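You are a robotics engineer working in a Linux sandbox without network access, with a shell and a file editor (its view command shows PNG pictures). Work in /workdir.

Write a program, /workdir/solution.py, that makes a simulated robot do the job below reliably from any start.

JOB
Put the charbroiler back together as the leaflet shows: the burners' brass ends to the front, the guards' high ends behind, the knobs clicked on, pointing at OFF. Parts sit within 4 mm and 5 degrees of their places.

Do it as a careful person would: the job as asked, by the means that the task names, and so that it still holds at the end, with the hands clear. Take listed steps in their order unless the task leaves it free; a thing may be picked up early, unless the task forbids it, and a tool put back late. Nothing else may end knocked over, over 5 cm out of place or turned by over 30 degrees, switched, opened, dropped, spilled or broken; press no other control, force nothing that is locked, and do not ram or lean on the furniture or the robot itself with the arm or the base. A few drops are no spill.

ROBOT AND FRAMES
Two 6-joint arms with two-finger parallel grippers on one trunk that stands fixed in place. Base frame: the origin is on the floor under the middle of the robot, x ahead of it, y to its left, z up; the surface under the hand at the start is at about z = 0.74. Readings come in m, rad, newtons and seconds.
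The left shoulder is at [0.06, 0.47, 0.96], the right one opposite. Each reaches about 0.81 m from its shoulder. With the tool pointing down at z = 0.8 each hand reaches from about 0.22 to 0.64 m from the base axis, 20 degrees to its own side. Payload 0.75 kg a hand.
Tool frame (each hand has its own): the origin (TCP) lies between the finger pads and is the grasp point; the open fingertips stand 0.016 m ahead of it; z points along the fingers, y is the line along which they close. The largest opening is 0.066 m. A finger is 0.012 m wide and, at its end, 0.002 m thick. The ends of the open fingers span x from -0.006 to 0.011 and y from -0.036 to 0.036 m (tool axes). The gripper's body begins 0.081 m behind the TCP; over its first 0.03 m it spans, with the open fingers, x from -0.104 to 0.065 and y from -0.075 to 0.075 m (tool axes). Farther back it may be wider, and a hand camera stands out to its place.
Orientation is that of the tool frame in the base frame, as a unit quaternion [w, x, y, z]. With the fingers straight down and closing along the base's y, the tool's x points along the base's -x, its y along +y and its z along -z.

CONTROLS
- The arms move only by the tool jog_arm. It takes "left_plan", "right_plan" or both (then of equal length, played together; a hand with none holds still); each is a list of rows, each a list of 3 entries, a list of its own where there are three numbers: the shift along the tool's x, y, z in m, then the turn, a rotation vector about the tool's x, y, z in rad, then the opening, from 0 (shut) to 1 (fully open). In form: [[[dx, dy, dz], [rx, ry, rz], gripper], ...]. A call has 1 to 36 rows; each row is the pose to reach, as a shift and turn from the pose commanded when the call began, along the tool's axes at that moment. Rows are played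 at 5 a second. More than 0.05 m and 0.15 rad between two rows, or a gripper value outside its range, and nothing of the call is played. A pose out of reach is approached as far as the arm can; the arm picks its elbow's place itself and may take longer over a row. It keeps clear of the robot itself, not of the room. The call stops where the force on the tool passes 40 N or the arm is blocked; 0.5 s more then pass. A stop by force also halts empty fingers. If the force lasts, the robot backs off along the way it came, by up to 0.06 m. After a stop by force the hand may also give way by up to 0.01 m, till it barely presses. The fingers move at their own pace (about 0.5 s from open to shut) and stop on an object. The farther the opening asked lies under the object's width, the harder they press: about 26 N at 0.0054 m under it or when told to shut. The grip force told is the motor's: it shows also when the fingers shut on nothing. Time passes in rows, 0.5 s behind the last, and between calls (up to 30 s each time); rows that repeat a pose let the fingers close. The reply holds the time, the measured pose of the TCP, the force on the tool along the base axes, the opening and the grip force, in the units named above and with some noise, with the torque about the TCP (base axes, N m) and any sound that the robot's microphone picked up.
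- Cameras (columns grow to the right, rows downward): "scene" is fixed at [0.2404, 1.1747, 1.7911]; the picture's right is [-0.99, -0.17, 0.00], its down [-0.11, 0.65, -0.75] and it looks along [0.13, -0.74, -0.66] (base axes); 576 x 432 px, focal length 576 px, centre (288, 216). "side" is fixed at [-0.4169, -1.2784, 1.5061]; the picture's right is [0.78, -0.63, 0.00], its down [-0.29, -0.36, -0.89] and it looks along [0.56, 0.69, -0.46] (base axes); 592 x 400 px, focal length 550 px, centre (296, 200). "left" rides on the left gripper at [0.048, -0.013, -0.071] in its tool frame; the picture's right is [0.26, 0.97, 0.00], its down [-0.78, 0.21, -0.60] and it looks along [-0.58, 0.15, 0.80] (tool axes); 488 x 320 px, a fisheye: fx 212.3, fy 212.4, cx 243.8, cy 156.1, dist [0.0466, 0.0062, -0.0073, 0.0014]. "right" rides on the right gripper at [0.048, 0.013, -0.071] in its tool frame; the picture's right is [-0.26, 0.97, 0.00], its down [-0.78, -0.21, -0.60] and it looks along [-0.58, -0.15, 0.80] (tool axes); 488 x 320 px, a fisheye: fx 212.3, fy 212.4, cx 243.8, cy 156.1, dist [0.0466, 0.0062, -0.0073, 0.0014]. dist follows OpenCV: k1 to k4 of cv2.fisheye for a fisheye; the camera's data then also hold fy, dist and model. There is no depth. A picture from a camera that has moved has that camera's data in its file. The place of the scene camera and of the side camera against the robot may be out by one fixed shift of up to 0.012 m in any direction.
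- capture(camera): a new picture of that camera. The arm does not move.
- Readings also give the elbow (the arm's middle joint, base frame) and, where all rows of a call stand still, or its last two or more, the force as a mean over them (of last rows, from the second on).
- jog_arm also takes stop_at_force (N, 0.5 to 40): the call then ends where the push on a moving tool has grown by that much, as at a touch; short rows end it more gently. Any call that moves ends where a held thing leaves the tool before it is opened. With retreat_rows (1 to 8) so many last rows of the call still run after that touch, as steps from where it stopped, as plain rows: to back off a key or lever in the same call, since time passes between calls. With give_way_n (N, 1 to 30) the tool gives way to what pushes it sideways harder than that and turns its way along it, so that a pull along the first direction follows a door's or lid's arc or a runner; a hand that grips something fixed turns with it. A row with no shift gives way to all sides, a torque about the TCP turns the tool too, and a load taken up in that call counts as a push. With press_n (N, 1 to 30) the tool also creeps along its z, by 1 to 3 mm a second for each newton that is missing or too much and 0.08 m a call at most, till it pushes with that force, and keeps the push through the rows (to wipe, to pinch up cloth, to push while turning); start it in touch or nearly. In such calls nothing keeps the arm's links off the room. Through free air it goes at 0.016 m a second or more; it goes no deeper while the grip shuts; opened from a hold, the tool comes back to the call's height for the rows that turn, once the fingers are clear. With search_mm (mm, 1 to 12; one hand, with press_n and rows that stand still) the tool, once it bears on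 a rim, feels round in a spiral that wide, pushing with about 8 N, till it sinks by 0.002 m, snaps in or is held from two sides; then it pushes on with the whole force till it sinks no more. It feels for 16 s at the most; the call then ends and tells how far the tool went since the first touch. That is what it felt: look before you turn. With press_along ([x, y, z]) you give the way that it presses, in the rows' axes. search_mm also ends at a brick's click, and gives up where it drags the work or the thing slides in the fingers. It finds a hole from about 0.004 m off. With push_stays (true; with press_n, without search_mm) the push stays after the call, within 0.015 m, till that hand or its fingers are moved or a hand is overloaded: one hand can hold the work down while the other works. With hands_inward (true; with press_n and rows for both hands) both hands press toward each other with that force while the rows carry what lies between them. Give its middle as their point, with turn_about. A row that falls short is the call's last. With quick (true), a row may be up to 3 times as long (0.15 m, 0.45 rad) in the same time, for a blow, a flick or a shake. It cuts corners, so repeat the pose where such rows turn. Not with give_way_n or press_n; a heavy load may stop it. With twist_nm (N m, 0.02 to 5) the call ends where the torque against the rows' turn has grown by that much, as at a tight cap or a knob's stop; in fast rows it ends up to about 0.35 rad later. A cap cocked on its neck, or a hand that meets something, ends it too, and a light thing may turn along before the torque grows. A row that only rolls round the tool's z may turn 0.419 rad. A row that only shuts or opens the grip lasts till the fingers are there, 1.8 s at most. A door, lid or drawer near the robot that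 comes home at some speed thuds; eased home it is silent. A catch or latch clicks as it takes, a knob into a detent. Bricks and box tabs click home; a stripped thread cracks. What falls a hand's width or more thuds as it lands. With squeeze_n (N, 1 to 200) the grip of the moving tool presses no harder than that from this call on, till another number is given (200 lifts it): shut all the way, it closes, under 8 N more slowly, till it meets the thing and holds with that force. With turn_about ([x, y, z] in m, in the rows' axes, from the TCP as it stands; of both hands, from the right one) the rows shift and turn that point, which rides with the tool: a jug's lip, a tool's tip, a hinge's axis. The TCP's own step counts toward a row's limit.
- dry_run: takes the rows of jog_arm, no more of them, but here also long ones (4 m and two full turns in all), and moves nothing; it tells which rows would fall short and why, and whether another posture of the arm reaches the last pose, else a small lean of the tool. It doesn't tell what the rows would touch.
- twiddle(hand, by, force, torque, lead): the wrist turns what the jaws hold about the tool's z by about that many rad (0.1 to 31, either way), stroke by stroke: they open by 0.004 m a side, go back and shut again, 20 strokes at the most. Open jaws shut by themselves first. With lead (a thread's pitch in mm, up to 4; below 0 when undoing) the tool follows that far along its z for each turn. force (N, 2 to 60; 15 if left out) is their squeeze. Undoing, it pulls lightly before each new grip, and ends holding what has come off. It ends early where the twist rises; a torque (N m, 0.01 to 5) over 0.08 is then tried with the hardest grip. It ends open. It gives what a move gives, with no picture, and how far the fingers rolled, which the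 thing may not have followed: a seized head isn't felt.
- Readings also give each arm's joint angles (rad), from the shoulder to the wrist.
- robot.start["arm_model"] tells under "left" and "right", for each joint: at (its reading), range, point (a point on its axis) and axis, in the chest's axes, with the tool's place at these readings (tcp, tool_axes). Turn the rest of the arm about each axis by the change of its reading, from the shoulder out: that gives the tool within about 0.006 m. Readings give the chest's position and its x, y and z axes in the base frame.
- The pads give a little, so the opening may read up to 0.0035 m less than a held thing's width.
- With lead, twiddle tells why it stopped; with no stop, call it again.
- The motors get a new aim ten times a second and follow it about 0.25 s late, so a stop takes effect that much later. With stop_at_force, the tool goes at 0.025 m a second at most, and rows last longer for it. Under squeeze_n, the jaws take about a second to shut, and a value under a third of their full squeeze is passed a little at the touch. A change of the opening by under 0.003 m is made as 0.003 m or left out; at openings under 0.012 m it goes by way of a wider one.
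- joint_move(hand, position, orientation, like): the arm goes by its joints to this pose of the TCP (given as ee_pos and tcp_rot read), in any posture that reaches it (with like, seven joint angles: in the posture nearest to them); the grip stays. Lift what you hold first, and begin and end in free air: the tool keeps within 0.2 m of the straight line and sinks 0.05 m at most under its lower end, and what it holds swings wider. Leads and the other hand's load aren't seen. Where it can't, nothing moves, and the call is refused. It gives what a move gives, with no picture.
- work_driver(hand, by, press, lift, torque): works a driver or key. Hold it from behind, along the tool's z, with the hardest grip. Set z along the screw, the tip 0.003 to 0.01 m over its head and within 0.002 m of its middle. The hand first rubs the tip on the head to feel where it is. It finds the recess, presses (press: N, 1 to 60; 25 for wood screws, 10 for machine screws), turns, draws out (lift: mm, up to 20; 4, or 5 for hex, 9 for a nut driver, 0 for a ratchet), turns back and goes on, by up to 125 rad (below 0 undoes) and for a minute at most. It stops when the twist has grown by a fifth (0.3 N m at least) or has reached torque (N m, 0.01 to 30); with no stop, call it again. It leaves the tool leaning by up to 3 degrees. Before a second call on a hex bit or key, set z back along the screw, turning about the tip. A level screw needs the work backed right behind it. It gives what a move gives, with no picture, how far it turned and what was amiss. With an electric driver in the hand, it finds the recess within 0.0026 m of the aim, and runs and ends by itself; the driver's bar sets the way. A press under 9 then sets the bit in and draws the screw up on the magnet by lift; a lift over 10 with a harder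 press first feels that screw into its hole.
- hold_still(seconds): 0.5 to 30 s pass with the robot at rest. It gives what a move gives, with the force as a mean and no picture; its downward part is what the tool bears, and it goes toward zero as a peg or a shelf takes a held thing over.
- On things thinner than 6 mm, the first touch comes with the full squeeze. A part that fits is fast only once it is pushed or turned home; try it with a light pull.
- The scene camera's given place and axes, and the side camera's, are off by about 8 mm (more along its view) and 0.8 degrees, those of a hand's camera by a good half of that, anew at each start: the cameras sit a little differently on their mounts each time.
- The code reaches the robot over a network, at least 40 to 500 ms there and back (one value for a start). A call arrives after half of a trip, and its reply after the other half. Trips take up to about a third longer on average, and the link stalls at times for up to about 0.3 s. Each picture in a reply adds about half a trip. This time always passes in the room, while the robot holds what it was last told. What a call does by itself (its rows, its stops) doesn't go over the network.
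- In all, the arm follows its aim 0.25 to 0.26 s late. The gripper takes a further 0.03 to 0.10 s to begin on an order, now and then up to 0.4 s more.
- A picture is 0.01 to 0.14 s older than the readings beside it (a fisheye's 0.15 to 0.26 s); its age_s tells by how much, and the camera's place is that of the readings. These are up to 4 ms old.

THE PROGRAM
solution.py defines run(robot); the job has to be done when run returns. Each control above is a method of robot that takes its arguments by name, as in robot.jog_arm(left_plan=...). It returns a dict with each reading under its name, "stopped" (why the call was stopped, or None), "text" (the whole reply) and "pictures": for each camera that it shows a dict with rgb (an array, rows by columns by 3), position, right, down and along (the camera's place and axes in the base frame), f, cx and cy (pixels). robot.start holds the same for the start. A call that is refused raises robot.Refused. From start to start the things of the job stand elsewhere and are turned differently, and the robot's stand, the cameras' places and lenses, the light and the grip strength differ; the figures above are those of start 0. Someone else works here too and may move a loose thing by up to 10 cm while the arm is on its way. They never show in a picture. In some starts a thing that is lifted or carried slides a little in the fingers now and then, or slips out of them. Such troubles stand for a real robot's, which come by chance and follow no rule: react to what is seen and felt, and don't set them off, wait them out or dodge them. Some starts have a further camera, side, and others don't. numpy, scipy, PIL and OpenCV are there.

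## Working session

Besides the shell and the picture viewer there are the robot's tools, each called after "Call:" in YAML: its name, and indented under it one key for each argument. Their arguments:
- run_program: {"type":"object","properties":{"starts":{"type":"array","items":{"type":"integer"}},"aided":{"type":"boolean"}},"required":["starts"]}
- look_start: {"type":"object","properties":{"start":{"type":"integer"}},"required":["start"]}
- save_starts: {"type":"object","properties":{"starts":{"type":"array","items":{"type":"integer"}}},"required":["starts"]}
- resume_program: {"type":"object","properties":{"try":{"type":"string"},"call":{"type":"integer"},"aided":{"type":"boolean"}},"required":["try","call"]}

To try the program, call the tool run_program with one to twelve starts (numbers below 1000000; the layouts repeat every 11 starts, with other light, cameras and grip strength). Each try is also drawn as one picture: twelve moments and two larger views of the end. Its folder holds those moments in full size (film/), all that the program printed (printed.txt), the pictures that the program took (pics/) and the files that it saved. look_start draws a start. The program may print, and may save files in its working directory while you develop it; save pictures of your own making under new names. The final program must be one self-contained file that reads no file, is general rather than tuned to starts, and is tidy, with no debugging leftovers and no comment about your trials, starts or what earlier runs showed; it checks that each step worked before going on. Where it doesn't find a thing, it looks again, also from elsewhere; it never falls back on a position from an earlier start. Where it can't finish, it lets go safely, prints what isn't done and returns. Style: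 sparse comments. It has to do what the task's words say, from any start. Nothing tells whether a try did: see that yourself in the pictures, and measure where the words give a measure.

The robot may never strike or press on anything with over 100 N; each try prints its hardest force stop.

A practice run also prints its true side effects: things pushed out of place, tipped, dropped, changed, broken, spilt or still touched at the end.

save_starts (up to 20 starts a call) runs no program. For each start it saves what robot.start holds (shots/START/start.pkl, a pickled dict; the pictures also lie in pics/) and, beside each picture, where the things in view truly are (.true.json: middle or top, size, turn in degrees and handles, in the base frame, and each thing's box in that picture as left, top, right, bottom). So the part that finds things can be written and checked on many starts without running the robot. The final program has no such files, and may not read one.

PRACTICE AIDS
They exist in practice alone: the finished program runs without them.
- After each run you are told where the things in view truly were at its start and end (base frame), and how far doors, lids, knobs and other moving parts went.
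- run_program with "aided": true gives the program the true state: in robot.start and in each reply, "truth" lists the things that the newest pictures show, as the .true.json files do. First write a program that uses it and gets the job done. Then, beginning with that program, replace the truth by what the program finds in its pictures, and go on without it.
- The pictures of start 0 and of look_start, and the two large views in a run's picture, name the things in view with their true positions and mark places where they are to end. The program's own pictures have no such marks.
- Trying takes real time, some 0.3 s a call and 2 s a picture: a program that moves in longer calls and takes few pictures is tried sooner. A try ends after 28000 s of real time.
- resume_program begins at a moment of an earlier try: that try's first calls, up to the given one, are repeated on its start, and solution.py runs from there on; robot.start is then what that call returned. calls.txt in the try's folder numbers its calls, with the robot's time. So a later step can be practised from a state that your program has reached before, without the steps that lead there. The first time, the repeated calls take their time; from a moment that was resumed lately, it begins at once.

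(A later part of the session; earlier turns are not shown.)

```bash
cd /workdir && cat src/g_plan.py
```

```text
# ---------------------------------------------------------------- planning

def strain(q):
    """How awkward postures are: stretched out, or near a joint's limit."""
    near = np.maximum(1 - np.minimum(q - LOWEST, HIGHEST - q) / (0.3, 0.2, 0.3, 0.3, 0.45, 0.3), 0)
    stretched = np.maximum(ELBOW_SET + 0.95 - q[..., 2], 0) / 0.4
    return np.where(allowed(q, -0.06), 2 * (near ** 2).sum(-1) + 3 * stretched ** 2, np.inf)


def rolled(angle, height):
    return frame(height * UP) @ frame(R=rx(angle)) @ frame(-height * UP)


class Stance:
    """One way to have a part at a spot: by which arm and grasp, how wide the fingers open there
    and how far above it the hand moves freely."""

    def __init__(self, spot, pose, arm, grasp, width):
        self.spot, self.pose, self.arm, self.grasp, self.width = spot, pose, arm, grasp, width
        self.opening = self.hover = None
        self.leeway = [0, 0]

    def find_leeway(self, bench):
        """How far the hand has room and strength to pitch its load either way."""
        arm = self.arm
        for k, side in enumerate(SIDES):
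            for pitch in side * np.array([1, 2, 3, 4.5, 6]) * DEG:
                q = arm.joints(self.pose @ frame(2 * MM * UP, ry(pitch)) @ self.grasp)
                feasible = allowed(q, 0.04) and (arm.can_lift(q) or abs(pitch) < 2.5 * DEG)
                if not feasible or bench.room(arm, q, self.width, arm.part, reach=MM) < -MM:
                    break
                self.leeway[k] = pitch

    def eased(self, pose):
        """The given pose of the load, but for its roll and any swing that the hand cannot undo."""
        slip = self.grasp @ self.arm.held
        pitch = untwist(inv(self.pose) @ pose @ inv(slip))[4]
        return pose @ frame(R=ry(np.clip(pitch, *self.leeway) - pitch) @ rx(untwist(slip)[3]))

    def approach(self, kind, height):
        """The part's pose on its way down to here."""
        berth = self.spot.axes @ kind.berths[self.spot.seat] if self.spot.seat is not None and height > 26 * MM else 0
        return shifted(self.pose, height * UP + berth)

    def rate(self, bench, part, slack):
        """Works out opening and hover, and tells how risky the stance is. With slack the hand may graze things."""
        arm, tool, seated = self.arm, self.pose @ self.grasp, self.spot.seat is not None
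        postures = arm.joints(np.array([shifted(tool, h * MM * way_out(tool)) for h in (0, 12, 30)]))
        if not allowed(postures).all():
            return np.inf
        margin = 0.5 * MM - slack
        for gap in np.array([2.5, 3.5, 5] if part.kind is GRATE else [2.5, 3.5, 5, 7]) * MM:
            opening, room = min(self.width + 2 * gap, FULL_OPENING), gap
            for k, q in enumerate(postures):
                room = min(room, bench.room(arm, q, opening, part, reach=room) + (2.5 * MM if k == 0 else 0))
                if room <= margin:
                    break
            if room <= margin:
                break
            margin, self.opening = room, opening
        if self.opening is None:
            return np.inf
        raised = self.pose[2, 3] - self.spot.pose[2, 3]
        need = 6 * MM if seated else bench.gap(carry(self.pose, part.kind.points) + 12 * MM * UP, part, 8 * MM) - 2 * MM
        for hover in (part.kind.gates[0] + 14 * MM - raised if seated else 50 * MM) + np.arange(7) * 12 * MM:
            q = arm.joints(self.approach(part.kind, hover) @ self.grasp)
            if allowed(q) and bench.room(arm, q, self.opening, part, inv(self.grasp), 7 * MM) > need - slack:
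                self.hover = hover
                stranded = seated and part.kind is BURNER and effort(postures[0], part.kind.weight) > arm.stall - 0.003
                return (max(4 * MM - margin, 0) / (2 * MM)) ** 2 + 2.5 * stranded
        return np.inf


class Spot:
    """A place where a part may rest, with the cost of each way to lie there, arm and grasp."""

    def __init__(self, bench, weight, pose, ways, grasps, widths, seat=None):
        self.arms, self.pose, self.grasps, self.widths, self.seat = bench.arms, pose, grasps, widths, seat
        self.poses, self.axes = np.array([pose @ T for T, _ in ways]), bench.body[:3, :3]
        tools = self.poses[:, None] @ grasps
        own = np.array([np.broadcast_to(cost, len(grasps)) for _, cost in ways])
        own = np.where(self.blocked(bench.body, tools), np.inf, own)
        postures = np.stack([arm.joints(tools) for arm in self.arms], 1)
        self.cost = strain(postures) + own[:, None]
        self.least = self.cost.min(0)
        self.postures = np.take_along_axis(postures, self.cost.argmin(0)[None, ..., None], 0)[0]
        self.weak = effort(self.postures, weight) > np.array([[arm.stall - 0.002] for arm in self.arms])
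        self.stances = {}

    def leg(self, onward):
        """Costs of carrying the part on from here. An arm too weak to lift it can only reach farther out,
        and has little height for turning it round."""
        change = onward.postures - self.postures
        rise = np.maximum(-change[..., 1], 0)
        stuck = (rise > 0.07) | (self.pose[2, 3] < TABLE + 0.02)
        toil = np.where(stuck, np.inf, 1 + (rise / 0.025) ** 2 + 5 * (np.abs(change[..., 5]) > 2.8))
        return self.least + onward.least + (change[..., 5] / 4) ** 2 + np.where(self.weak, toil, 0)

    @staticmethod
    def blocked(body, tools):
        """A quick test for a hand in the robot's stand or in a side of the firebox."""
        corners = np.c_[HAND_CORNERS, np.ones(len(HAND_CORNERS))].T
        x, y, z = np.moveaxis((tools @ corners)[..., :3, :], -2, 0)
        stand = (x < STAND[0] + 10 * MM) & (np.abs(y) < STAND[1]) & (z < STAND[2] + 10 * MM)
        x, y, z = np.moveaxis((inv(body) @ tools @ corners)[..., :3, :], -2, 0) / MM
        wall = (np.abs(x) < 135) & (np.abs(y) > INNER - 2) & (np.abs(y) < OUTER + 2) & (z < WALL_TOP + 2)
        return (stand | wall).any(-1)

    def stance(self, bench, part, slack, arm, grasp):
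        """The best stance for an arm and grasp, or None if checking it has changed its cost."""
        key = self.cost[:, arm, grasp].argmin(), arm, grasp
        if key not in self.stances:
            self.stances[key] = Stance(self, self.poses[key[0]], self.arms[arm], self.grasps[grasp], self.widths[grasp])
            risk = self.stances[key].rate(bench, part, slack)
            if risk:
                self.cost[key] += risk
                self.least[arm, grasp] = self.cost[:, arm, grasp].min()
                return None
        return self.stances[key]


class Plan:
    """The cheapest way to bring a part to one of the given seats, directly or by way of a resting place.
    Without seats, the cheapest way to set it down."""
    RELAY, LIMIT = 2.5, 25

    def __init__(self, bench, part, seats, slack=0.0):
        self.bench, self.part = bench, part
        kind, arms = part.kind, bench.arms
        holder = next((arm for arm in arms if arm.part is part), None)
        grasps, widths, costs = kind.grasps, kind.widths, kind.grasp_costs
        if holder:
            grasps, widths = np.array([inv(holder.held), *grasps]), np.r_[holder.width, widths]
            costs = np.r_[0, costs]
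        shunned = {False: np.zeros((len(arms), len(grasps))), True: np.zeros((len(arms), len(grasps)))}
        for arm, grasp, seating in part.spoilt:
            alike = norm((grasps - grasp)[:, :3] / (0.5, 0.5, 0.5, 20 * MM), axis=(1, 2)) < 1
            for key in shunned if seating is None else [seating]:
                shunned[key][arms.index(arm)] += 3 * alike
        spot = lambda pose, ways, seat=None: Spot(bench, kind.weight, pose, ways, grasps, widths, seat)
        touch = carry(kind.grasps[len(kind.grasps) // 2], FINGERTIP)[2] + 4 * MM
        start = spot(part.pose, [(rolled(t, touch), self.tilt_cost(t, widths)) for t in kind.tilts])
        if holder:
            start.least[:] = np.inf
            start.least[arms.index(holder), 0] = 0
            start.postures[:], start.weak[:] = holder.q, not holder.can_lift(holder.q)
        ends = [spot(bench.body @ kind.seats[k], self.ways_in(grasps), k) for k in seats]
        relays = [spot(pose, [(np.eye(4), self.RELAY / 2 + cost)]) for pose, cost in self.shelves() if kind.upright is kind]
        if holder and part.home is not None:
            relays.append(spot(part.home, [(np.eye(4), self.RELAY)]))
        routes = [(start, end) for end in ends or relays] + [(start, relay, end) for relay in relays for end in ends]
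        self.cost, self.steps = np.inf, []
        queue = [(0, k) for k in range(len(routes))]
        while queue:
            spots = routes[queue[0][1]]
            legs = [a.leg(b) + costs + shunned[b.seat is not None] for a, b in zip(spots, spots[1:])]
            cost = sum(leg.min() for leg in legs)
            if cost > self.LIMIT + 6 * slack / MM:
                heapq.heappop(queue)
            elif cost > queue[0][0]:
                heapq.heapreplace(queue, (cost, queue[0][1]))
            else:
                choices = [np.unravel_index(leg.argmin(), leg.shape) for leg in legs]
                wanted = [(s, c) for k, c in enumerate(choices) for s in spots[k:k + 2]][bool(holder):]
                if all(s.stance(bench, part, slack, *c) for s, c in wanted[::-1]):
                    self.cost, self.steps = cost, [s.stance(bench, part, slack, *c) for s, c in wanted]
                    break

    @staticmethod
    def tilt_cost(tilt, widths):
        return np.where(widths * abs(tilt) > 13 * MM, np.inf, (tilt * (widths + 40 * MM) / (11 * MM)) ** 2)

    def ways_in(self, grasps):
        """Ways to lie over a seat when let go. A knob is best pushed on by an upright hand."""
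        kind, ways = self.part.kind, []
        for turn, (roll, shift, height) in itertools.product(kind.turns, kind.askew):
            T = frame((0, shift, 0), rx(roll)) @ turn
            cost = (roll / (9 * DEG)) ** 2 + (height / (10 * MM)) ** 2 + (height > 7 * MM) + (kind is KNOB) * 16 * grasps[:, 2, 0] ** 2
            ways.append((shifted(T, (height - carry(T, kind.shape.corners)[:, 2].min()) * UP), cost))
        return ways

    def shelves(self):
        kind = self.part.kind
        places = both_ways((50,) if kind is KNOB else (0, 35, 70))
        for y, yaw in itertools.product(places, range(0, 360, 90) if kind is KNOB else (90, 270)):
            pose = self.bench.body @ flat(kind.shelf, y * MM, yaw * DEG, LEDGE * MM)
            if self.bench.gap(carry(pose, kind.points) + 4 * MM * UP, self.part, 4 * MM) > 2 * MM:
                yield pose, (y / 70) ** 2 / 2


class Rake:
    """A way to draw a part that lies too far off, too near, or close by the firebox. Lengthwise it is gripped, if the hand reaches so far.
    Sideways the fingertips are set behind an edge of it: open ones keep it straight, shut ones reach farther."""
    OPEN = [(56 * MM, 0, offset) for offset in (0, -15, 15)]
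    SHUT = [(0, yaw, offset) for offset in (0, -40, 40, -80, 80) for yaw in (0, -20, 20)]

    def __init__(self, bench, part, berth):
        self.bench, self.part, self.daring, start = bench, part, berth < 0, part.pose
        self.arm = min(bench.arms, key=lambda arm: norm(arm.shoulder - start[:3, 3]))
        self.spare, self.need = min(self.gap(start) - MM, berth), self.awkward(start)
        swinging = part.kind is GRATE and (self.need > 0.15 or start[0, 3] < 0.26 or self.daring)
        sideways = [self.across, self.swing] if swinging else [self.across]
        if any(draw(start) for draw in sideways[::-1 if part.balks % 2 else 1]):
            return
        for draw, length in itertools.product(sideways, sorted(both_ways(range(3, 37, 3)), key=abs)):
            way = [start @ frame((0.01 * k * np.sign(length), 0, 0)) for k in range(abs(length) + 1)]
            near = self.awkward(way[-1]) < min(0.02, self.need - 0.01)
            if all(map(self.free, way)) and (near or draw(way[-1])) and self.tow(way):
                return
        self.tools = []

    def gap(self, place):
        return self.bench.gap(carry(place, self.part.kind.points) + 2 * MM * UP, self.part, 14 * MM)

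    def free(self, place):
        aside = np.abs(np.array([place[1, 3], self.part.pose[1, 3]]) - self.bench.body[1, 3])
        return aside[0] < max(aside[1] + 0.01, 0.55) and self.gap(place) > self.spare

    def awkward(self, place):
        far = norm((place[:3, 3] - self.arm.shoulder)[:2]) - (0.42 if self.part.kind is GRATE else 0.55)
        cramped = 0.09 - BODY.distance(carry(inv(self.bench.body), place[None, :3, 3] + 0.11 * UP))[0]
        return max(far, 0) + max(0.31 - place[0, 3], 0) + max(cramped, 0)

    def extended(self, start, step, count=60):
        """The places that repeating a step leads through, as long as they are free and ever handier."""
        way = [start]
        while len(way) < count and self.awkward(way[-1] @ step) < self.awkward(way[-1]) and self.free(way[-1] @ step):
            way.append(way[-1] @ step)
        return way

    def swing(self, start):
        """Draws one end of a grate round the other by its tab, which holds however far the fingers lean."""
        holds, least, self.opening = GRATE.tows, np.inf, GRATE.tow_opening
        for end, side, flip in itertools.product(SIDES, repeat=3):
            pivot = frame((-end * GRATE_FOOT * MM, 0, 0))
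            way = self.extended(start, pivot @ frame(R=rz(side * 3 * DEG)) @ inv(pivot), 18)[:-2]
            if len(way) > 10 and self.awkward(way[-1]) < self.need - 0.025 and self.gap(way[-1]) > 13 * MM:
                tabs = holds[(end * holds[:, 0, 3] > 0) & (flip * holds[:, 0, 1] > 0.9)]
                cost, tools = self.follow(self.sampled(way), tabs, self.opening)
                if cost + 100 * self.awkward(way[-1]) < least:
                    least = cost + 100 * self.awkward(way[-1])
                    self.places, self.tools, self.gripping = self.sampled(way), tools, True
        return least < np.inf

    @staticmethod
    def sampled(way):
        return np.array(way[:-1:3] + way[-1:])

    def clear(self, q, opening):
        guarded = (13 if self.daring else 20) * MM
        return self.bench.room(self.arm, q, opening, self.part, None, 3 * MM, TABLE - 4 * MM, guarded) > 2.5 * MM

    def tow(self, way):
        kind, places = self.part.kind, self.sampled(way)
        holds, opening = kind.tows, kind.tow_opening
        levers = (holds @ PADS)[:, 0, 3] * (0.3 + abs(unit((way[-1] - way[0])[:3, 3]) @ way[0][:3, 1]))
        costs = np.mean([strain(self.arm.joints(place @ holds)) for place in places], 0)
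        costs += 3 * (1 + holds[:, 2, 2]) + (levers / 0.04) ** 2 + 9 * Spot.blocked(self.bench.body, way[0] @ holds)
        order = np.argsort(costs + (2 + 8 * self.part.balks) * holds[:, 2, 1] ** 2)
        for k in order[costs[order] < (16 if self.daring else 7)][:350]:
            tools = places @ holds[k]
            if all(self.clear(q, opening) for q in self.arm.joints(tools)):
                # Slanted fingers ride up on the part unless they bear down a little.
                tools[1:, 2, 3] -= 9 * MM * abs(holds[k, 2, 1])
                self.places, self.tools, self.opening, self.gripping = places, list(tools), opening, True
                return True
        return False

    def across(self, start):
        ways = []
        for side, slant in itertools.product(SIDES, both_ways((0, 15, 30))):
            way = self.extended(start, frame(rz(slant * DEG) @ (0, side * 0.01, 0)))
            if self.awkward(way[-1]) < min(0.06, self.need - 0.01):
                ways.append((self.awkward(way[-1]) + abs(slant) / 3000, side, way))
        ways.sort(key=lambda w: w[0])
        hooking = self.part.kind is RADIANT
        return (any(self.tow(way[:count]) for count in ((40,) if hooking else (40, 22, 15, 9)) for _, _, way in ways)
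                or hooking and any(self.choose(way, side, self.OPEN) for _, side, way in ways)
                or hooking and any(self.choose(way[:6], side, self.SHUT) for _, side, way in ways))

    def choose(self, way, side, styles):
        self.places, self.gripping = self.sampled(way), False
        for self.opening, yaw, offset in styles:
            hooks = [frame((offset * MM, 0, 0)) @ self.hooks(side, self.opening, yaw + turn) for turn in (90, 270)]
            self.tools = min((self.follow(self.places, poses, self.opening) for poses in hooks), key=lambda f: f[0])[1]
            if self.tools:
                return True
        return False

    def hooks(self, side, opening, yaw):
        """Tool poses with the fingertips just behind the part, one for each lean."""
        shape, fingers, poses = self.part.kind.shape, np.vstack(fingers_at(opening, FINGER_EDGES)), []
        for lean in range(-45, 46, 3):
            R = rz(yaw * DEG) @ ry(lean * DEG) @ DOWN
            x, y, z = R @ fingers[fingers[:, 2] > 14.5 * MM].T
            pose = frame((-x.mean(), -side * (shape.high[1] + 3.5 * MM + (y * side).max()), 5 * MM - z.min()), R)
            if shape.distance(carry(pose, np.vstack([*fingers_at(opening), PALM_POINTS]))).min() > -4 * MM:
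                poses.append(pose)
        return np.array(poses)

    def follow(self, places, hooks, opening):
        total, tools = 0, []
        for place in places:
            postures = self.arm.joints(place @ hooks)
            costs = strain(postures) + 40 * (1 + hooks[:, 2, 2])
            k = next((k for k in np.argsort(costs) if costs[k] < np.inf and self.clear(postures[k], opening)), None)
            if k is None:
                return np.inf, []
            total, tools = total + costs[k] / len(places), tools + [place @ hooks[k]]
        return total, tools


def find_route(bench, arm, goal, margin=20 * MM):
    """Joint angles that take the hand and its load to the goal, up and over what is in the way."""
    room = lambda q, reach: bench.room(arm, q, arm.opening, arm.part, arm.held, reach)
    stop = lambda q: (q, arm.tool(q)[:3, 3], room(q, margin) - 1.5 * MM)

    def free(a, b):
        length = arm.stride(a[0], b[0])
        widening = 0.15 * (length > 70 * MM)
        if b[0][1] < a[0][1] - 0.004 and not (arm.can_lift(a[0]) and arm.can_lift(b[0])):
            return False
        spans = [(0, length)]
        for low, high in spans:
            middle = (low + high) / 2
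            q = a[0] + (b[0] - a[0]) * middle / max(length, MM)
            place = arm.tool(q)[:3, 3]
            need = min(margin, *(least + widening * norm(place - p) for _, p, least in (a, b)))
            spare = room(q, need + 30 * MM) - need
            if spare < 0:
                return False
            step = max(spare, 5 * MM)
            spans += [span for span in ((low, middle - step), (middle + step, high)) if span[0] < span[1]]
        return True

    def ladder(q, climbing):
        rungs = [stop(q)]
        for _ in range(8):
            last, tool = rungs[-1][0], shifted(arm.tool(rungs[-1][0]), 30 * MM * UP)
            wrist = tool[:3, 3] - HAND * tool[:3, 2] - arm.shoulder
            q = arm.joints(shifted(tool, -unit(wrist) * max(norm(wrist) - 0.585, 0)))
            if (q[1] < last[1]) == climbing and not (arm.can_lift(last) and arm.can_lift(q)):
                q = with_shoulder(last, last[1], 30 * MM)
            rung = stop(q)
            if not allowed(q, 0.1) or not 0.01 < np.abs(q - last).max() < 1 or rung[2] < min(rungs[0][2], 4 * MM):
                break
            if not (free(rungs[-1], rung) if climbing else free(rung, rungs[-1])):
                break
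            rungs.append(rung)
        return rungs

    def drawn_in(q, radius, height):
        tool = arm.tool(q)
        wrist = (tool[:3, 3] - HAND * tool[:3, 2] - arm.shoulder) * (1, 1, 0)
        return arm.joints(shifted(tool, wrist * min(radius / norm(wrist) - 1, 0) + (height - tool[2, 3]) * UP))

    def ways(i, j):
        """Hubs to go by between two rungs, with what they cost. A load is carried low, so that it cannot fall far."""
        (a, here, _), (b, there, _) = out[i], back[j]
        top, steps = max(here[2], there[2]), 0.005 * (i + j)
        yield steps + top * bool(arm.part), i, j, []
        for shares in ((0.5,), (0.25, 0.75), (0, 1)):
            between = [a + (b - a) * share for share in shares]
            yield steps + len(shares) + 1, i, j, [np.r_[q[0], 0.1, 1.4, q[3:]] for q in between]
            if arm.part and all(k + 1 == len(rungs) or rungs[k + 1][1][2] > top + 15 * MM for k, rungs in ((i, out), (j, back))):
                for radius in (0.5, 0.41, 0.32):
                    cost = steps + top + 0.01 * len(shares) + (0.55 - radius) / 5
                    yield cost, i, j, [drawn_in(q, radius, top) for q in between]

    if goal[1] < arm.q[1] and not arm.can_lift(arm.q):
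        goal = with_shoulder(goal, arm.q[1], 0)
    if free(stop(arm.q), stop(goal)):
        return [goal]
    out, back = ladder(arm.q, True), ladder(goal, False)
    for _, i, j, hubs in sorted((way for i, j in np.ndindex(len(out), len(back)) for way in ways(i, j)), key=lambda w: w[0]):
        if all(map(allowed, hubs)):
            stops = [out[i], *map(stop, hubs), back[j]]
            if all(hub[2] > 0.8 * margin for hub in stops[1:-1]) and all(map(free, stops, stops[1:])):
                # Stopping twice at a corner keeps the arm from cutting it.
                return [q for q, _, _ in out[1:i + 1] + stops[i == 0:] + back[:j + 1][::-1]]
    if margin > 10 * MM:
        return find_route(bench, arm, goal, margin / 2)
    rng = np.random.default_rng(int(1e4 * norm(arm.q)))
    for _ in range(400):
        i, j = rng.integers(len(out)), rng.integers(len(back))
        shares = np.clip(rng.uniform(-0.5, 1.5, 6), 0, 1)
        hub = stop(out[i][0] + (back[j][0] - out[i][0]) * shares + rng.normal(0, (0.2, 0, 0.1, 0, 0.15, 0)))
        if allowed(hub[0]) and hub[2] > 0.8 * margin and free(out[i], hub) and free(hub, back[j]):
            return [q for q, _, _ in out[1:i + 1] + [hub, hub] + back[:j + 1][::-1]]
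    raise Halted(f'the {arm.hand} arm has no clear way')


def viewpoints(bench, arm, part):
    """Postures near the present one, first those from which the camera would place a part's ends best."""
    tool, shape, rated = arm.tool(), part.kind.shape, []
    pic = Picture(bench.robot.start['pictures'][arm.hand])
    bench.hide_fingers(pic, arm)
    axes = rz(yaw_of(tool))
    ends = np.vstack([adjoint(frame(-end))[:3] for end in part.kind.ends(np.eye(4))])
    for away, aside, up, tip in itertools.product((0, 60, 120), (0, -70, 70), (0, 50), (0, -15, 15)):
        q = arm.joints(shifted(tool, axes @ (away, aside, up) * MM) @ frame(R=ry(tip * DEG)))
        if allowed(q, -0.05) and bench.room(arm, q, arm.opening) > 12 * MM:
            into = inv(arm.camera(q))
            edges = Edges(pic, shape, into @ part.pose, [(BODY, into @ bench.body)], spacing=8)
            if len(edges) > 15:
                info = edges.J.T @ (edges.J * edges.weights(0, np.full(len(edges), 0.3), 1)[:, None])
                doubt = np.trace(ends @ np.linalg.inv(info + np.linalg.inv(spread(5, 3))) @ ends.T) ** 0.5
                rated.append((doubt / MM + 0.1 * strain(q) + arm.stride(arm.q, q), q))
    return spaced(arm, rated)


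def side_views(bench, arm, part, yaws, leans, distances):
    """Postures from which the camera sees a part's whole length from the side. Earlier values are preferred."""
    target, rated = carry(part.pose, (part.kind.shape.low + part.kind.shape.high) / 2), []
    for (i, yaw), (j, lean), (k, distance) in itertools.product(*map(enumerate, (yaws, leans, distances))):
        turn = rz(yaw * arm.side * DEG)
        R = turn @ ry(-lean * DEG) @ DOWN
        camera = target + distance * turn @ ry(-(lean + 12) * DEG) @ UP
        q = arm.joints(frame(camera - R @ arm.mount[:3, 3], R))
        if allowed(q) and bench.room(arm, q, FULL_OPENING) > 20 * MM:
            rated.append((strain(q) + 0.5 * i + j + 0.6 * k, q))
    return spaced(arm, rated)


def spaced(arm, rated):
    chosen = []
    for _, q in sorted(rated, key=lambda r: r[0]):
        if all(norm(arm.camera(q)[:3, 3] - arm.camera(other)[:3, 3]) > 55 * MM for other in chosen):
            chosen.append(q)
    return chosen or [arm.q]
```

```bash
cd /workdir && cat src/d_search.py && cat t78.py && cat t75.py
```

```text
# ---------------------------------------------------------------- searching the table

TONES = (2, ('iron',)), (3, ('brass', 'copper'))


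class Overhead:
    """Pictures laid onto level planes, where edges at a plane's height agree from all views."""

    def __init__(self, views, x, y, cell=2 * MM):
        self.views, self.cell, self.levels = views, cell, {}
        self.x, self.y = np.arange(*x, cell), np.arange(*y, cell)
        self.grid = np.stack(np.meshgrid(self.x, self.y, [0.0], indexing='ij'), -1)[:, :, 0].astype(np.float32)
        self.open = np.ones(self.grid.shape[:2], np.uint8)

    def keep_to_table(self):
        _, _, dark, warm = self.level(TABLE)
        pale = cv2.morphologyEx((dark + warm < 0.3).astype(np.uint8), cv2.MORPH_OPEN, np.ones((5, 5), np.uint8))
        outlines = cv2.findContours(pale, cv2.RETR_EXTERNAL, cv2.CHAIN_APPROX_SIMPLE)[0]
        large = [outline for outline in outlines if cv2.contourArea(outline) > max(map(cv2.contourArea, outlines)) / 4]
        top = cv2.fillConvexPoly(0 * self.open, cv2.convexHull(np.vstack(large)), 1)
        self.open &= cv2.erode(top, np.ones((5, 5), np.uint8))

    def blank(self, P):
        cells = np.rint((P[:, 1::-1] - (self.y[0], self.x[0])) / self.cell).astype(np.int32)
        cv2.fillConvexPoly(self.open, cv2.convexHull(cells), 0)
        cv2.polylines(self.open, [cv2.convexHull(cells)], True, 0, 3)

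    def level(self, z):
        """Edge direction (doubled angle, two layers), darkness and warmth of colour at a height."""
        key = int(round(z / (1.5 * self.cell)))
        if key not in self.levels:
            total, count = np.zeros((4,) + self.grid.shape[:2], np.float32), 1e-3
            for pic, camera in self.views:
                X = carry(inv(camera).astype(np.float32), self.grid + np.float32([0, 0, key * 1.5 * self.cell]))
                uv = pic.project(X)
                seen = cv2.erode(pic.shows(uv).astype(np.uint8), np.ones((3, 3), np.uint8)) * (X[..., 2] > 0)
                weight = (seen / (1 + (norm(X, axis=2) / pic.focal[0] / self.cell) ** 3)).astype(np.float32)
                grey, dark, warm = np.moveaxis(pic.read(pic.tones(), uv), 2, 0)
                gx, gy = np.gradient(grey)
                layers = [gx * gx - gy * gy, 2 * gx * gy, gx * gx + gy * gy]
                a, b, power = (cv2.GaussianBlur(v, (0, 0), 0.7) for v in layers)
                scale = power + 0.012 ** 2 + 0.3 * cv2.GaussianBlur(power, (0, 0), 2)
                total += np.array([a / scale, b / scale, dark, warm]) * weight
                count = count + weight
            self.levels[key] = total / (count + 0.1)
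        return self.levels[key]

    def scores(self, pattern, yaw, base):
        total = np.zeros(self.grid.shape[:2], np.float32)
        rows, columns = total.shape
        layers = {}
        for (x, y, z), angle, layer, weight in pattern:
            level = self.level(base + z)
            key = id(level), angle, layer
            if key not in layers:
                turn = np.float32(2 * (angle + yaw))
                layers[key] = self.open * (level[layer] if layer else level[0] * np.cos(turn) + level[1] * np.sin(turn))
            i, j = np.rint((rz(yaw) @ (x, y, 0))[:2] / self.cell).astype(int)
            if abs(i) < rows and abs(j) < columns:
                total[max(-i, 0):rows - max(i, 0), max(-j, 0):columns - max(j, 0)] += (
                    weight * layers[key][max(i, 0):rows + min(i, 0), max(j, 0):columns + min(j, 0)])
        return total

    def find(self, shape, yaws, count, base=TABLE):
        """The likeliest level poses of a shape, best first."""
        pattern, found = top_pattern(shape), []
        for yaw in yaws:
            score = self.scores(pattern, yaw, base)
            peaks = np.flatnonzero(score == cv2.dilate(score, np.ones((9, 9), np.uint8)))
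            for k in peaks[np.argsort(-score.flat[peaks])[:count]]:
                found.append((score.flat[k], flat(*self.grid.reshape(-1, 3)[k, :2], yaw, base)))
        ends, best = np.array([shape.low, shape.high]) * (1, 0, 0), []
        for score, T in sorted(found, key=lambda f: -f[0]):
            if all(norm(carry(T, ends) - carry(other, ends), axis=1).max() > 0.022 for _, other in best):
                best.append((score, T))
            if len(best) == count:
                break
        return best


def top_pattern(shape):
    """What marks a shape from above: (point, direction across the edge, layer, weight)."""
    rng = np.random.default_rng(0)
    P = shape.P + shape.out * 0.4 * MM
    open_above = ~shape.crossed(P, np.array([0.01, 0.01, 5.0]))[0]
    level = (np.abs(shape.T[:, 2]) < 0.5) & open_above & (shape.kind != shape.ROUND)
    across = np.round(np.arctan2(shape.T[:, 0], -shape.T[:, 1]) % np.pi, 2)
    pattern = []
    for ends, share in ((False, 0.7), (True, 0.3)):
        i = np.flatnonzero(level & ((np.abs(shape.T[:, 1]) > 0.7) == ends))
        i = rng.permutation(i)[:int(110 * share)]
        pattern += [(shape.P[k], across[k], 0, share / len(i)) for k in i]
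    middle = min(shape.high[2] / 2, 0.012)
    spots = rng.uniform(shape.low - 0.014, shape.high + 0.014, (4000, 3))
    spots[:, 2] = middle
    inside = np.maximum.reduceat(spots @ shape.planes[:, :3].T + shape.planes[:, 3], shape.starts, 1) < -2 * MM
    beside = spots[np.abs(shape.distance(spots) - 0.011) < 0.003][:24]
    for layer, tones in TONES:
        within = spots[inside[:, np.isin(shape.tones, tones)].any(1)][:24]
        if len(within):
            pattern += [(p, 0, layer, 0.6 / len(within)) for p in within]
            pattern += [(p, 0, layer, -0.5 / len(beside)) for p in beside]
    return pattern


class Tangle:
    """The space around a place: its unexplained edges, its tones and how far it is from known things.
    A tumbled part is a pose that fits the edges and tones, and touches these things without entering them."""
    CELL = np.array([2.5, 2.5, 3.75]) * MM

    def __init__(self, views, solids, middle):
        pics = [(copy.deepcopy(pic), camera) for pic, camera in views]
        for pic, camera in pics:
            things = [(shape, inv(camera) @ pose) for shape, pose in solids]
            known = [Edges(pic, *thing, things[:k] + things[k + 1:], spacing=2).uv for k, thing in enumerate(things)]
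            for u, v in np.rint(np.vstack(known)).astype(int):
                pic.free[v, u] = 0
        overhead = Overhead(pics, middle[0] + (-0.24, 0.24), middle[1] + (-0.24, 0.24), self.CELL[0])
        heights = (TABLE // self.CELL[2] + np.arange(-3, 56)) * self.CELL[2]
        self.field = np.stack([overhead.level(z) for z in heights], -1)
        self.origin, self.middle = np.array([overhead.x[0], overhead.y[0], heights[0]]), np.r_[middle[:2], TABLE + 0.085]
        filled = np.stack([self.filled(solids, overhead.grid + z * UP) for z in heights], -1)
        self.room = (distance_transform_edt(~filled, self.CELL) - distance_transform_edt(filled, self.CELL)).astype(np.float32)

    @staticmethod
    def filled(solids, P):
        filled = P[..., 2] < TABLE
        for shape, pose in solids:
            Q = carry(inv(pose), P)
            near = ((Q > shape.low) & (Q < shape.high + MM)).all(-1)
            filled[near] |= shape.depth(Q[near]) < 0.6 * MM
        return filled

    def scores(self, field, shape, pick, poses):
        """A pose is given by its middle, yaw, pitch and roll."""
        R, P = Rotation.from_euler('ZYX', poses[:, 3:]).as_matrix().astype(np.float32), shape.P[pick] - (shape.low + shape.high) / 2
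        places = (R @ P.T.astype(np.float32) + (poses[:, :3, None] - self.origin[:, None])) / self.CELL[:, None] + 0.5
        cells = np.ravel_multi_index(np.moveaxis(places.astype(int), 1, 0), self.room.shape, 'clip')
        one, two = (R[:, 2] @ n[pick].T > 0 for n in (shape.n1, shape.n2))
        shown = np.where(shape.kind[pick] == shape.ROUND, one != two, one | two)
        x, y = np.moveaxis(R[:, :2] @ shape.T[pick].T.astype(np.float32), 1, 0)
        edges = ((y * y - x * x) * field[0].flat[cells] - 2 * x * y * field[1].flat[cells]) * shown
        tones = sum(field[k].flat[cells] @ np.isin(shape.tone[pick], names) for k, names in TONES) / len(pick)
        room = self.room.flat[cells]
        afloat = sum(np.maximum(room[:, side * P[:, 0] > 0].min(1) - 4 * MM, 0) for side in SIDES)
        return edges.sum(1) / (shown.sum(1) + 5) + WT * tones - WP * np.maximum(-room.min(1) - 2.5 * MM, 0) - WF * afloat

    def find(self, shape, count):
        """The likeliest poses of a shape, bred from random ones while the edges are made ever sharper."""
        rng, half = np.random.default_rng(0), (shape.high - shape.low) / 2
        share = (shape.kind != shape.MARK) / np.sqrt(8 + np.bincount(shape.edge)[shape.edge])
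        pick, levers = rng.choice(len(share), 300, p=share / share.sum()), np.r_[1, 1, 1, half[0], half[0], half[1:].max()]
        poses = rng.uniform(-1, 1, (150000, 6)) * (0.15, 0.15, 0.075, np.pi, 35 * DEG, np.pi) + np.r_[self.middle, 0, 0, 0]
        for blur, points, keep in ((8, 60, 500), (5.5, 100, 300), (4, 200, 200), (2.5, 300, 120), (1.5, 300, 80), (1, 300, count)):
            field = gaussian_filter(self.field, np.r_[0, blur * MM / self.CELL], truncate=2.5)
            score = np.concatenate([self.scores(field, shape, pick[:points], some) for some in np.array_split(poses, 30)])
            poses, best = poses[np.argsort(-score)[:30 * keep]], []
            while len(poses) and len(best) < keep:
                best.append(poses[0])
                poses = poses[norm((poses - best[-1]) * levers, axis=1) > (6 + 2 * blur) * MM]
            poses = np.array(best * 100)
            along, step = np.c_[np.cos(poses[:, 3]), np.sin(poses[:, 3]), -np.tan(poses[:, 4])], rng.standard_normal((len(poses), 7))
            poses[len(best):] += (np.c_[along, 0 * along] * 3 * step[:, 6:] + 0.8 * step[:, :6] / levers)[len(best):] * blur * MM
        return [frame(p[:3], Rotation.from_euler('ZYX', p[3:]).as_matrix()) @ frame(-shape.low - half) for p in best]
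WT, WP, WF = 0.6, 15, 5
exec(open('t75.py').read().split("if __name__=='__main__':\n    run")[0])
CASES={'106':('049_start106',538,559),'90':('048_start90',494,515),'108a':('049_start108',244,261),'108b':('049_start108',325,342),'94':('048_start94',253,266),'75':('042_start75',172,193)}
def case(name):
    run,n,last=CASES[name]; B,lost,views,tr=setup(run,n,last); f='view/true_%s_%d.pkl'%(run,n)
    if not os.path.exists(f):
        t,out=true_pose(run,n,last,B,lost,views,tr); print(t,[(round(o[0],2),o[2:]) for o in out[:3]]); pickle.dump(out[0][1],open(f,'wb'))
    return B,lost,views,pickle.load(open(f,'rb'))
def off(kind,T,true):
    d=min((untwist(inv(frame(mid(kind,np.eye(4))))@inv(true@u)@T@frame(mid(kind,np.eye(4)))) for u in kind.turns),key=lambda d:norm(d[4:])+.2*abs(d[3]))
    return np.r_[d[:3]/MM,d[3:]/DEG].round()
if __name__=='__main__':
  for name in sys.argv[1:]:
    B,lost,views,true=case(name); kind=lost.kind; near=lost.pose[:3,3]; print('==',name,mid(kind,true)/MM,angles(true))
    t=time.time(); V=B.best_views(near+skin(-90,90,-90,90,0,0,30),views,7); G=Tangle([(v.pic,v.camera) for v in V],B.solids(),near); t1=time.time()
    F=G.find(kind.shape,30); t2=time.time(); print('%.1f %.1f'%(t1-t,t2-t1))
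    sh=kind.shape; pick=np.flatnonzero(sh.kind!=sh.MARK)[::3]
    sc=lambda T:G.scores(G.field,sh,pick,np.r_[mid(kind,T),angles(T)*DEG][None])[0]
    print('true score %.2f'%sc(true))
    for k,T in enumerate(F):
        d=off(kind,T,true)
        if k<3 or norm(d[1:3])<12 and norm(d[4:])<8: print(k,'%.2f'%sc(T),d,'gap %.0f'%(B.gap(carry(T,kind.points))/MM))
# true pose of a tumbled part, by fitting from the truth: t75.py RUN N_TROUBLE N_LAST
exec(open('t61.py').read().split("if __name__=='__main__':\n    B,lost")[0])
def true_pose(run,n,last,B,lost,views,tr):
    D=[d for d in pickle.load(open('runs/%s/dump.pkl'%run,'rb')) if n<d['n']<=last]; kind=lost.kind.upright
    t=min((t for d in D for t in d['truth'] or [] if KN.get(t['name'])==kind.name),key=lambda t:norm(carry(inv(D[0]['W']),np.array(t['centre']))-tr[0][0]))
    tilt=t.get('tilt',0); out=[]
    size=kind.shape.high-kind.shape.low; H=t['foot_top_z'][1]-t['foot_top_z'][0]
    P=np.arange(0,min(tilt,180-tilt)+.1,.5)*DEG; Rr=np.arccos(np.clip(np.cos(tilt*DEG)/np.cos(P),-1,1))
    k=np.abs(size[0]*np.sin(P)+np.cos(P)*(size[1]*np.sin(Rr)+size[2]*np.abs(np.cos(Rr)))-H).argmin()
    for flip in (0,180)[:3-len(kind.turns)]:
      for pitch in (-P[k],P[k]):
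        for roll in (-Rr[k],Rr[k]):
            R=ry(pitch)@rx(roll); R=rz((t['yaw']+180+flip)*DEG-np.arctan2(R[1,1],R[0,1]))@R; T=frame(tr[0][0]-R@((kind.shape.low+kind.shape.high)/2),R)
            p=Part(kind,T,False); p.pose=B.triangulate(p,views,spread(2,(2,1,1))); s,T=B.support(p,views,spread(1.5,.8)); p.pose=T
            out.append((s,T,round(pitch/DEG),round(roll/DEG),round(B.gap(p.points())/MM,1),bool(B.rests(p))))
    return t,sorted(out,key=lambda o:-o[0])
def angles(T): return np.r_[yaw_of(T),-np.arcsin(T[2,0]),np.arctan2(T[2,1],T[2,2])]/DEG
if __name__=='__main__':
    run,n,last=sys.argv[1],int(sys.argv[2]),int(sys.argv[3])
    B,lost,views,tr=setup(run,n,last); t,out=true_pose(run,n,last,B,lost,views,tr); print(t)
    for o in out[:4]: print('%.2f'%o[0],mid(lost.kind,o[1])/MM,angles(o[1]),o[2:])
    pickle.dump(out[0][1],open('view/true_%s_%d.pkl'%(run,n),'wb'))
    p=Part(lost.kind,out[0][1],False); S=B.sightings(p,views,spread(1.5,.8)); print([(v.n,f.count,round(f.support,2)) for v,f in S])
    ims=[draw(v.pic,[(f.edges,f.hit)],1.5) for v,f in S]; ims+=[0*ims[0]]*(len(ims)%2)
    cv2.imwrite('view/a.png',np.vstack([np.hstack(ims[i:i+2]) for i in range(0,len(ims),2)]))
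```

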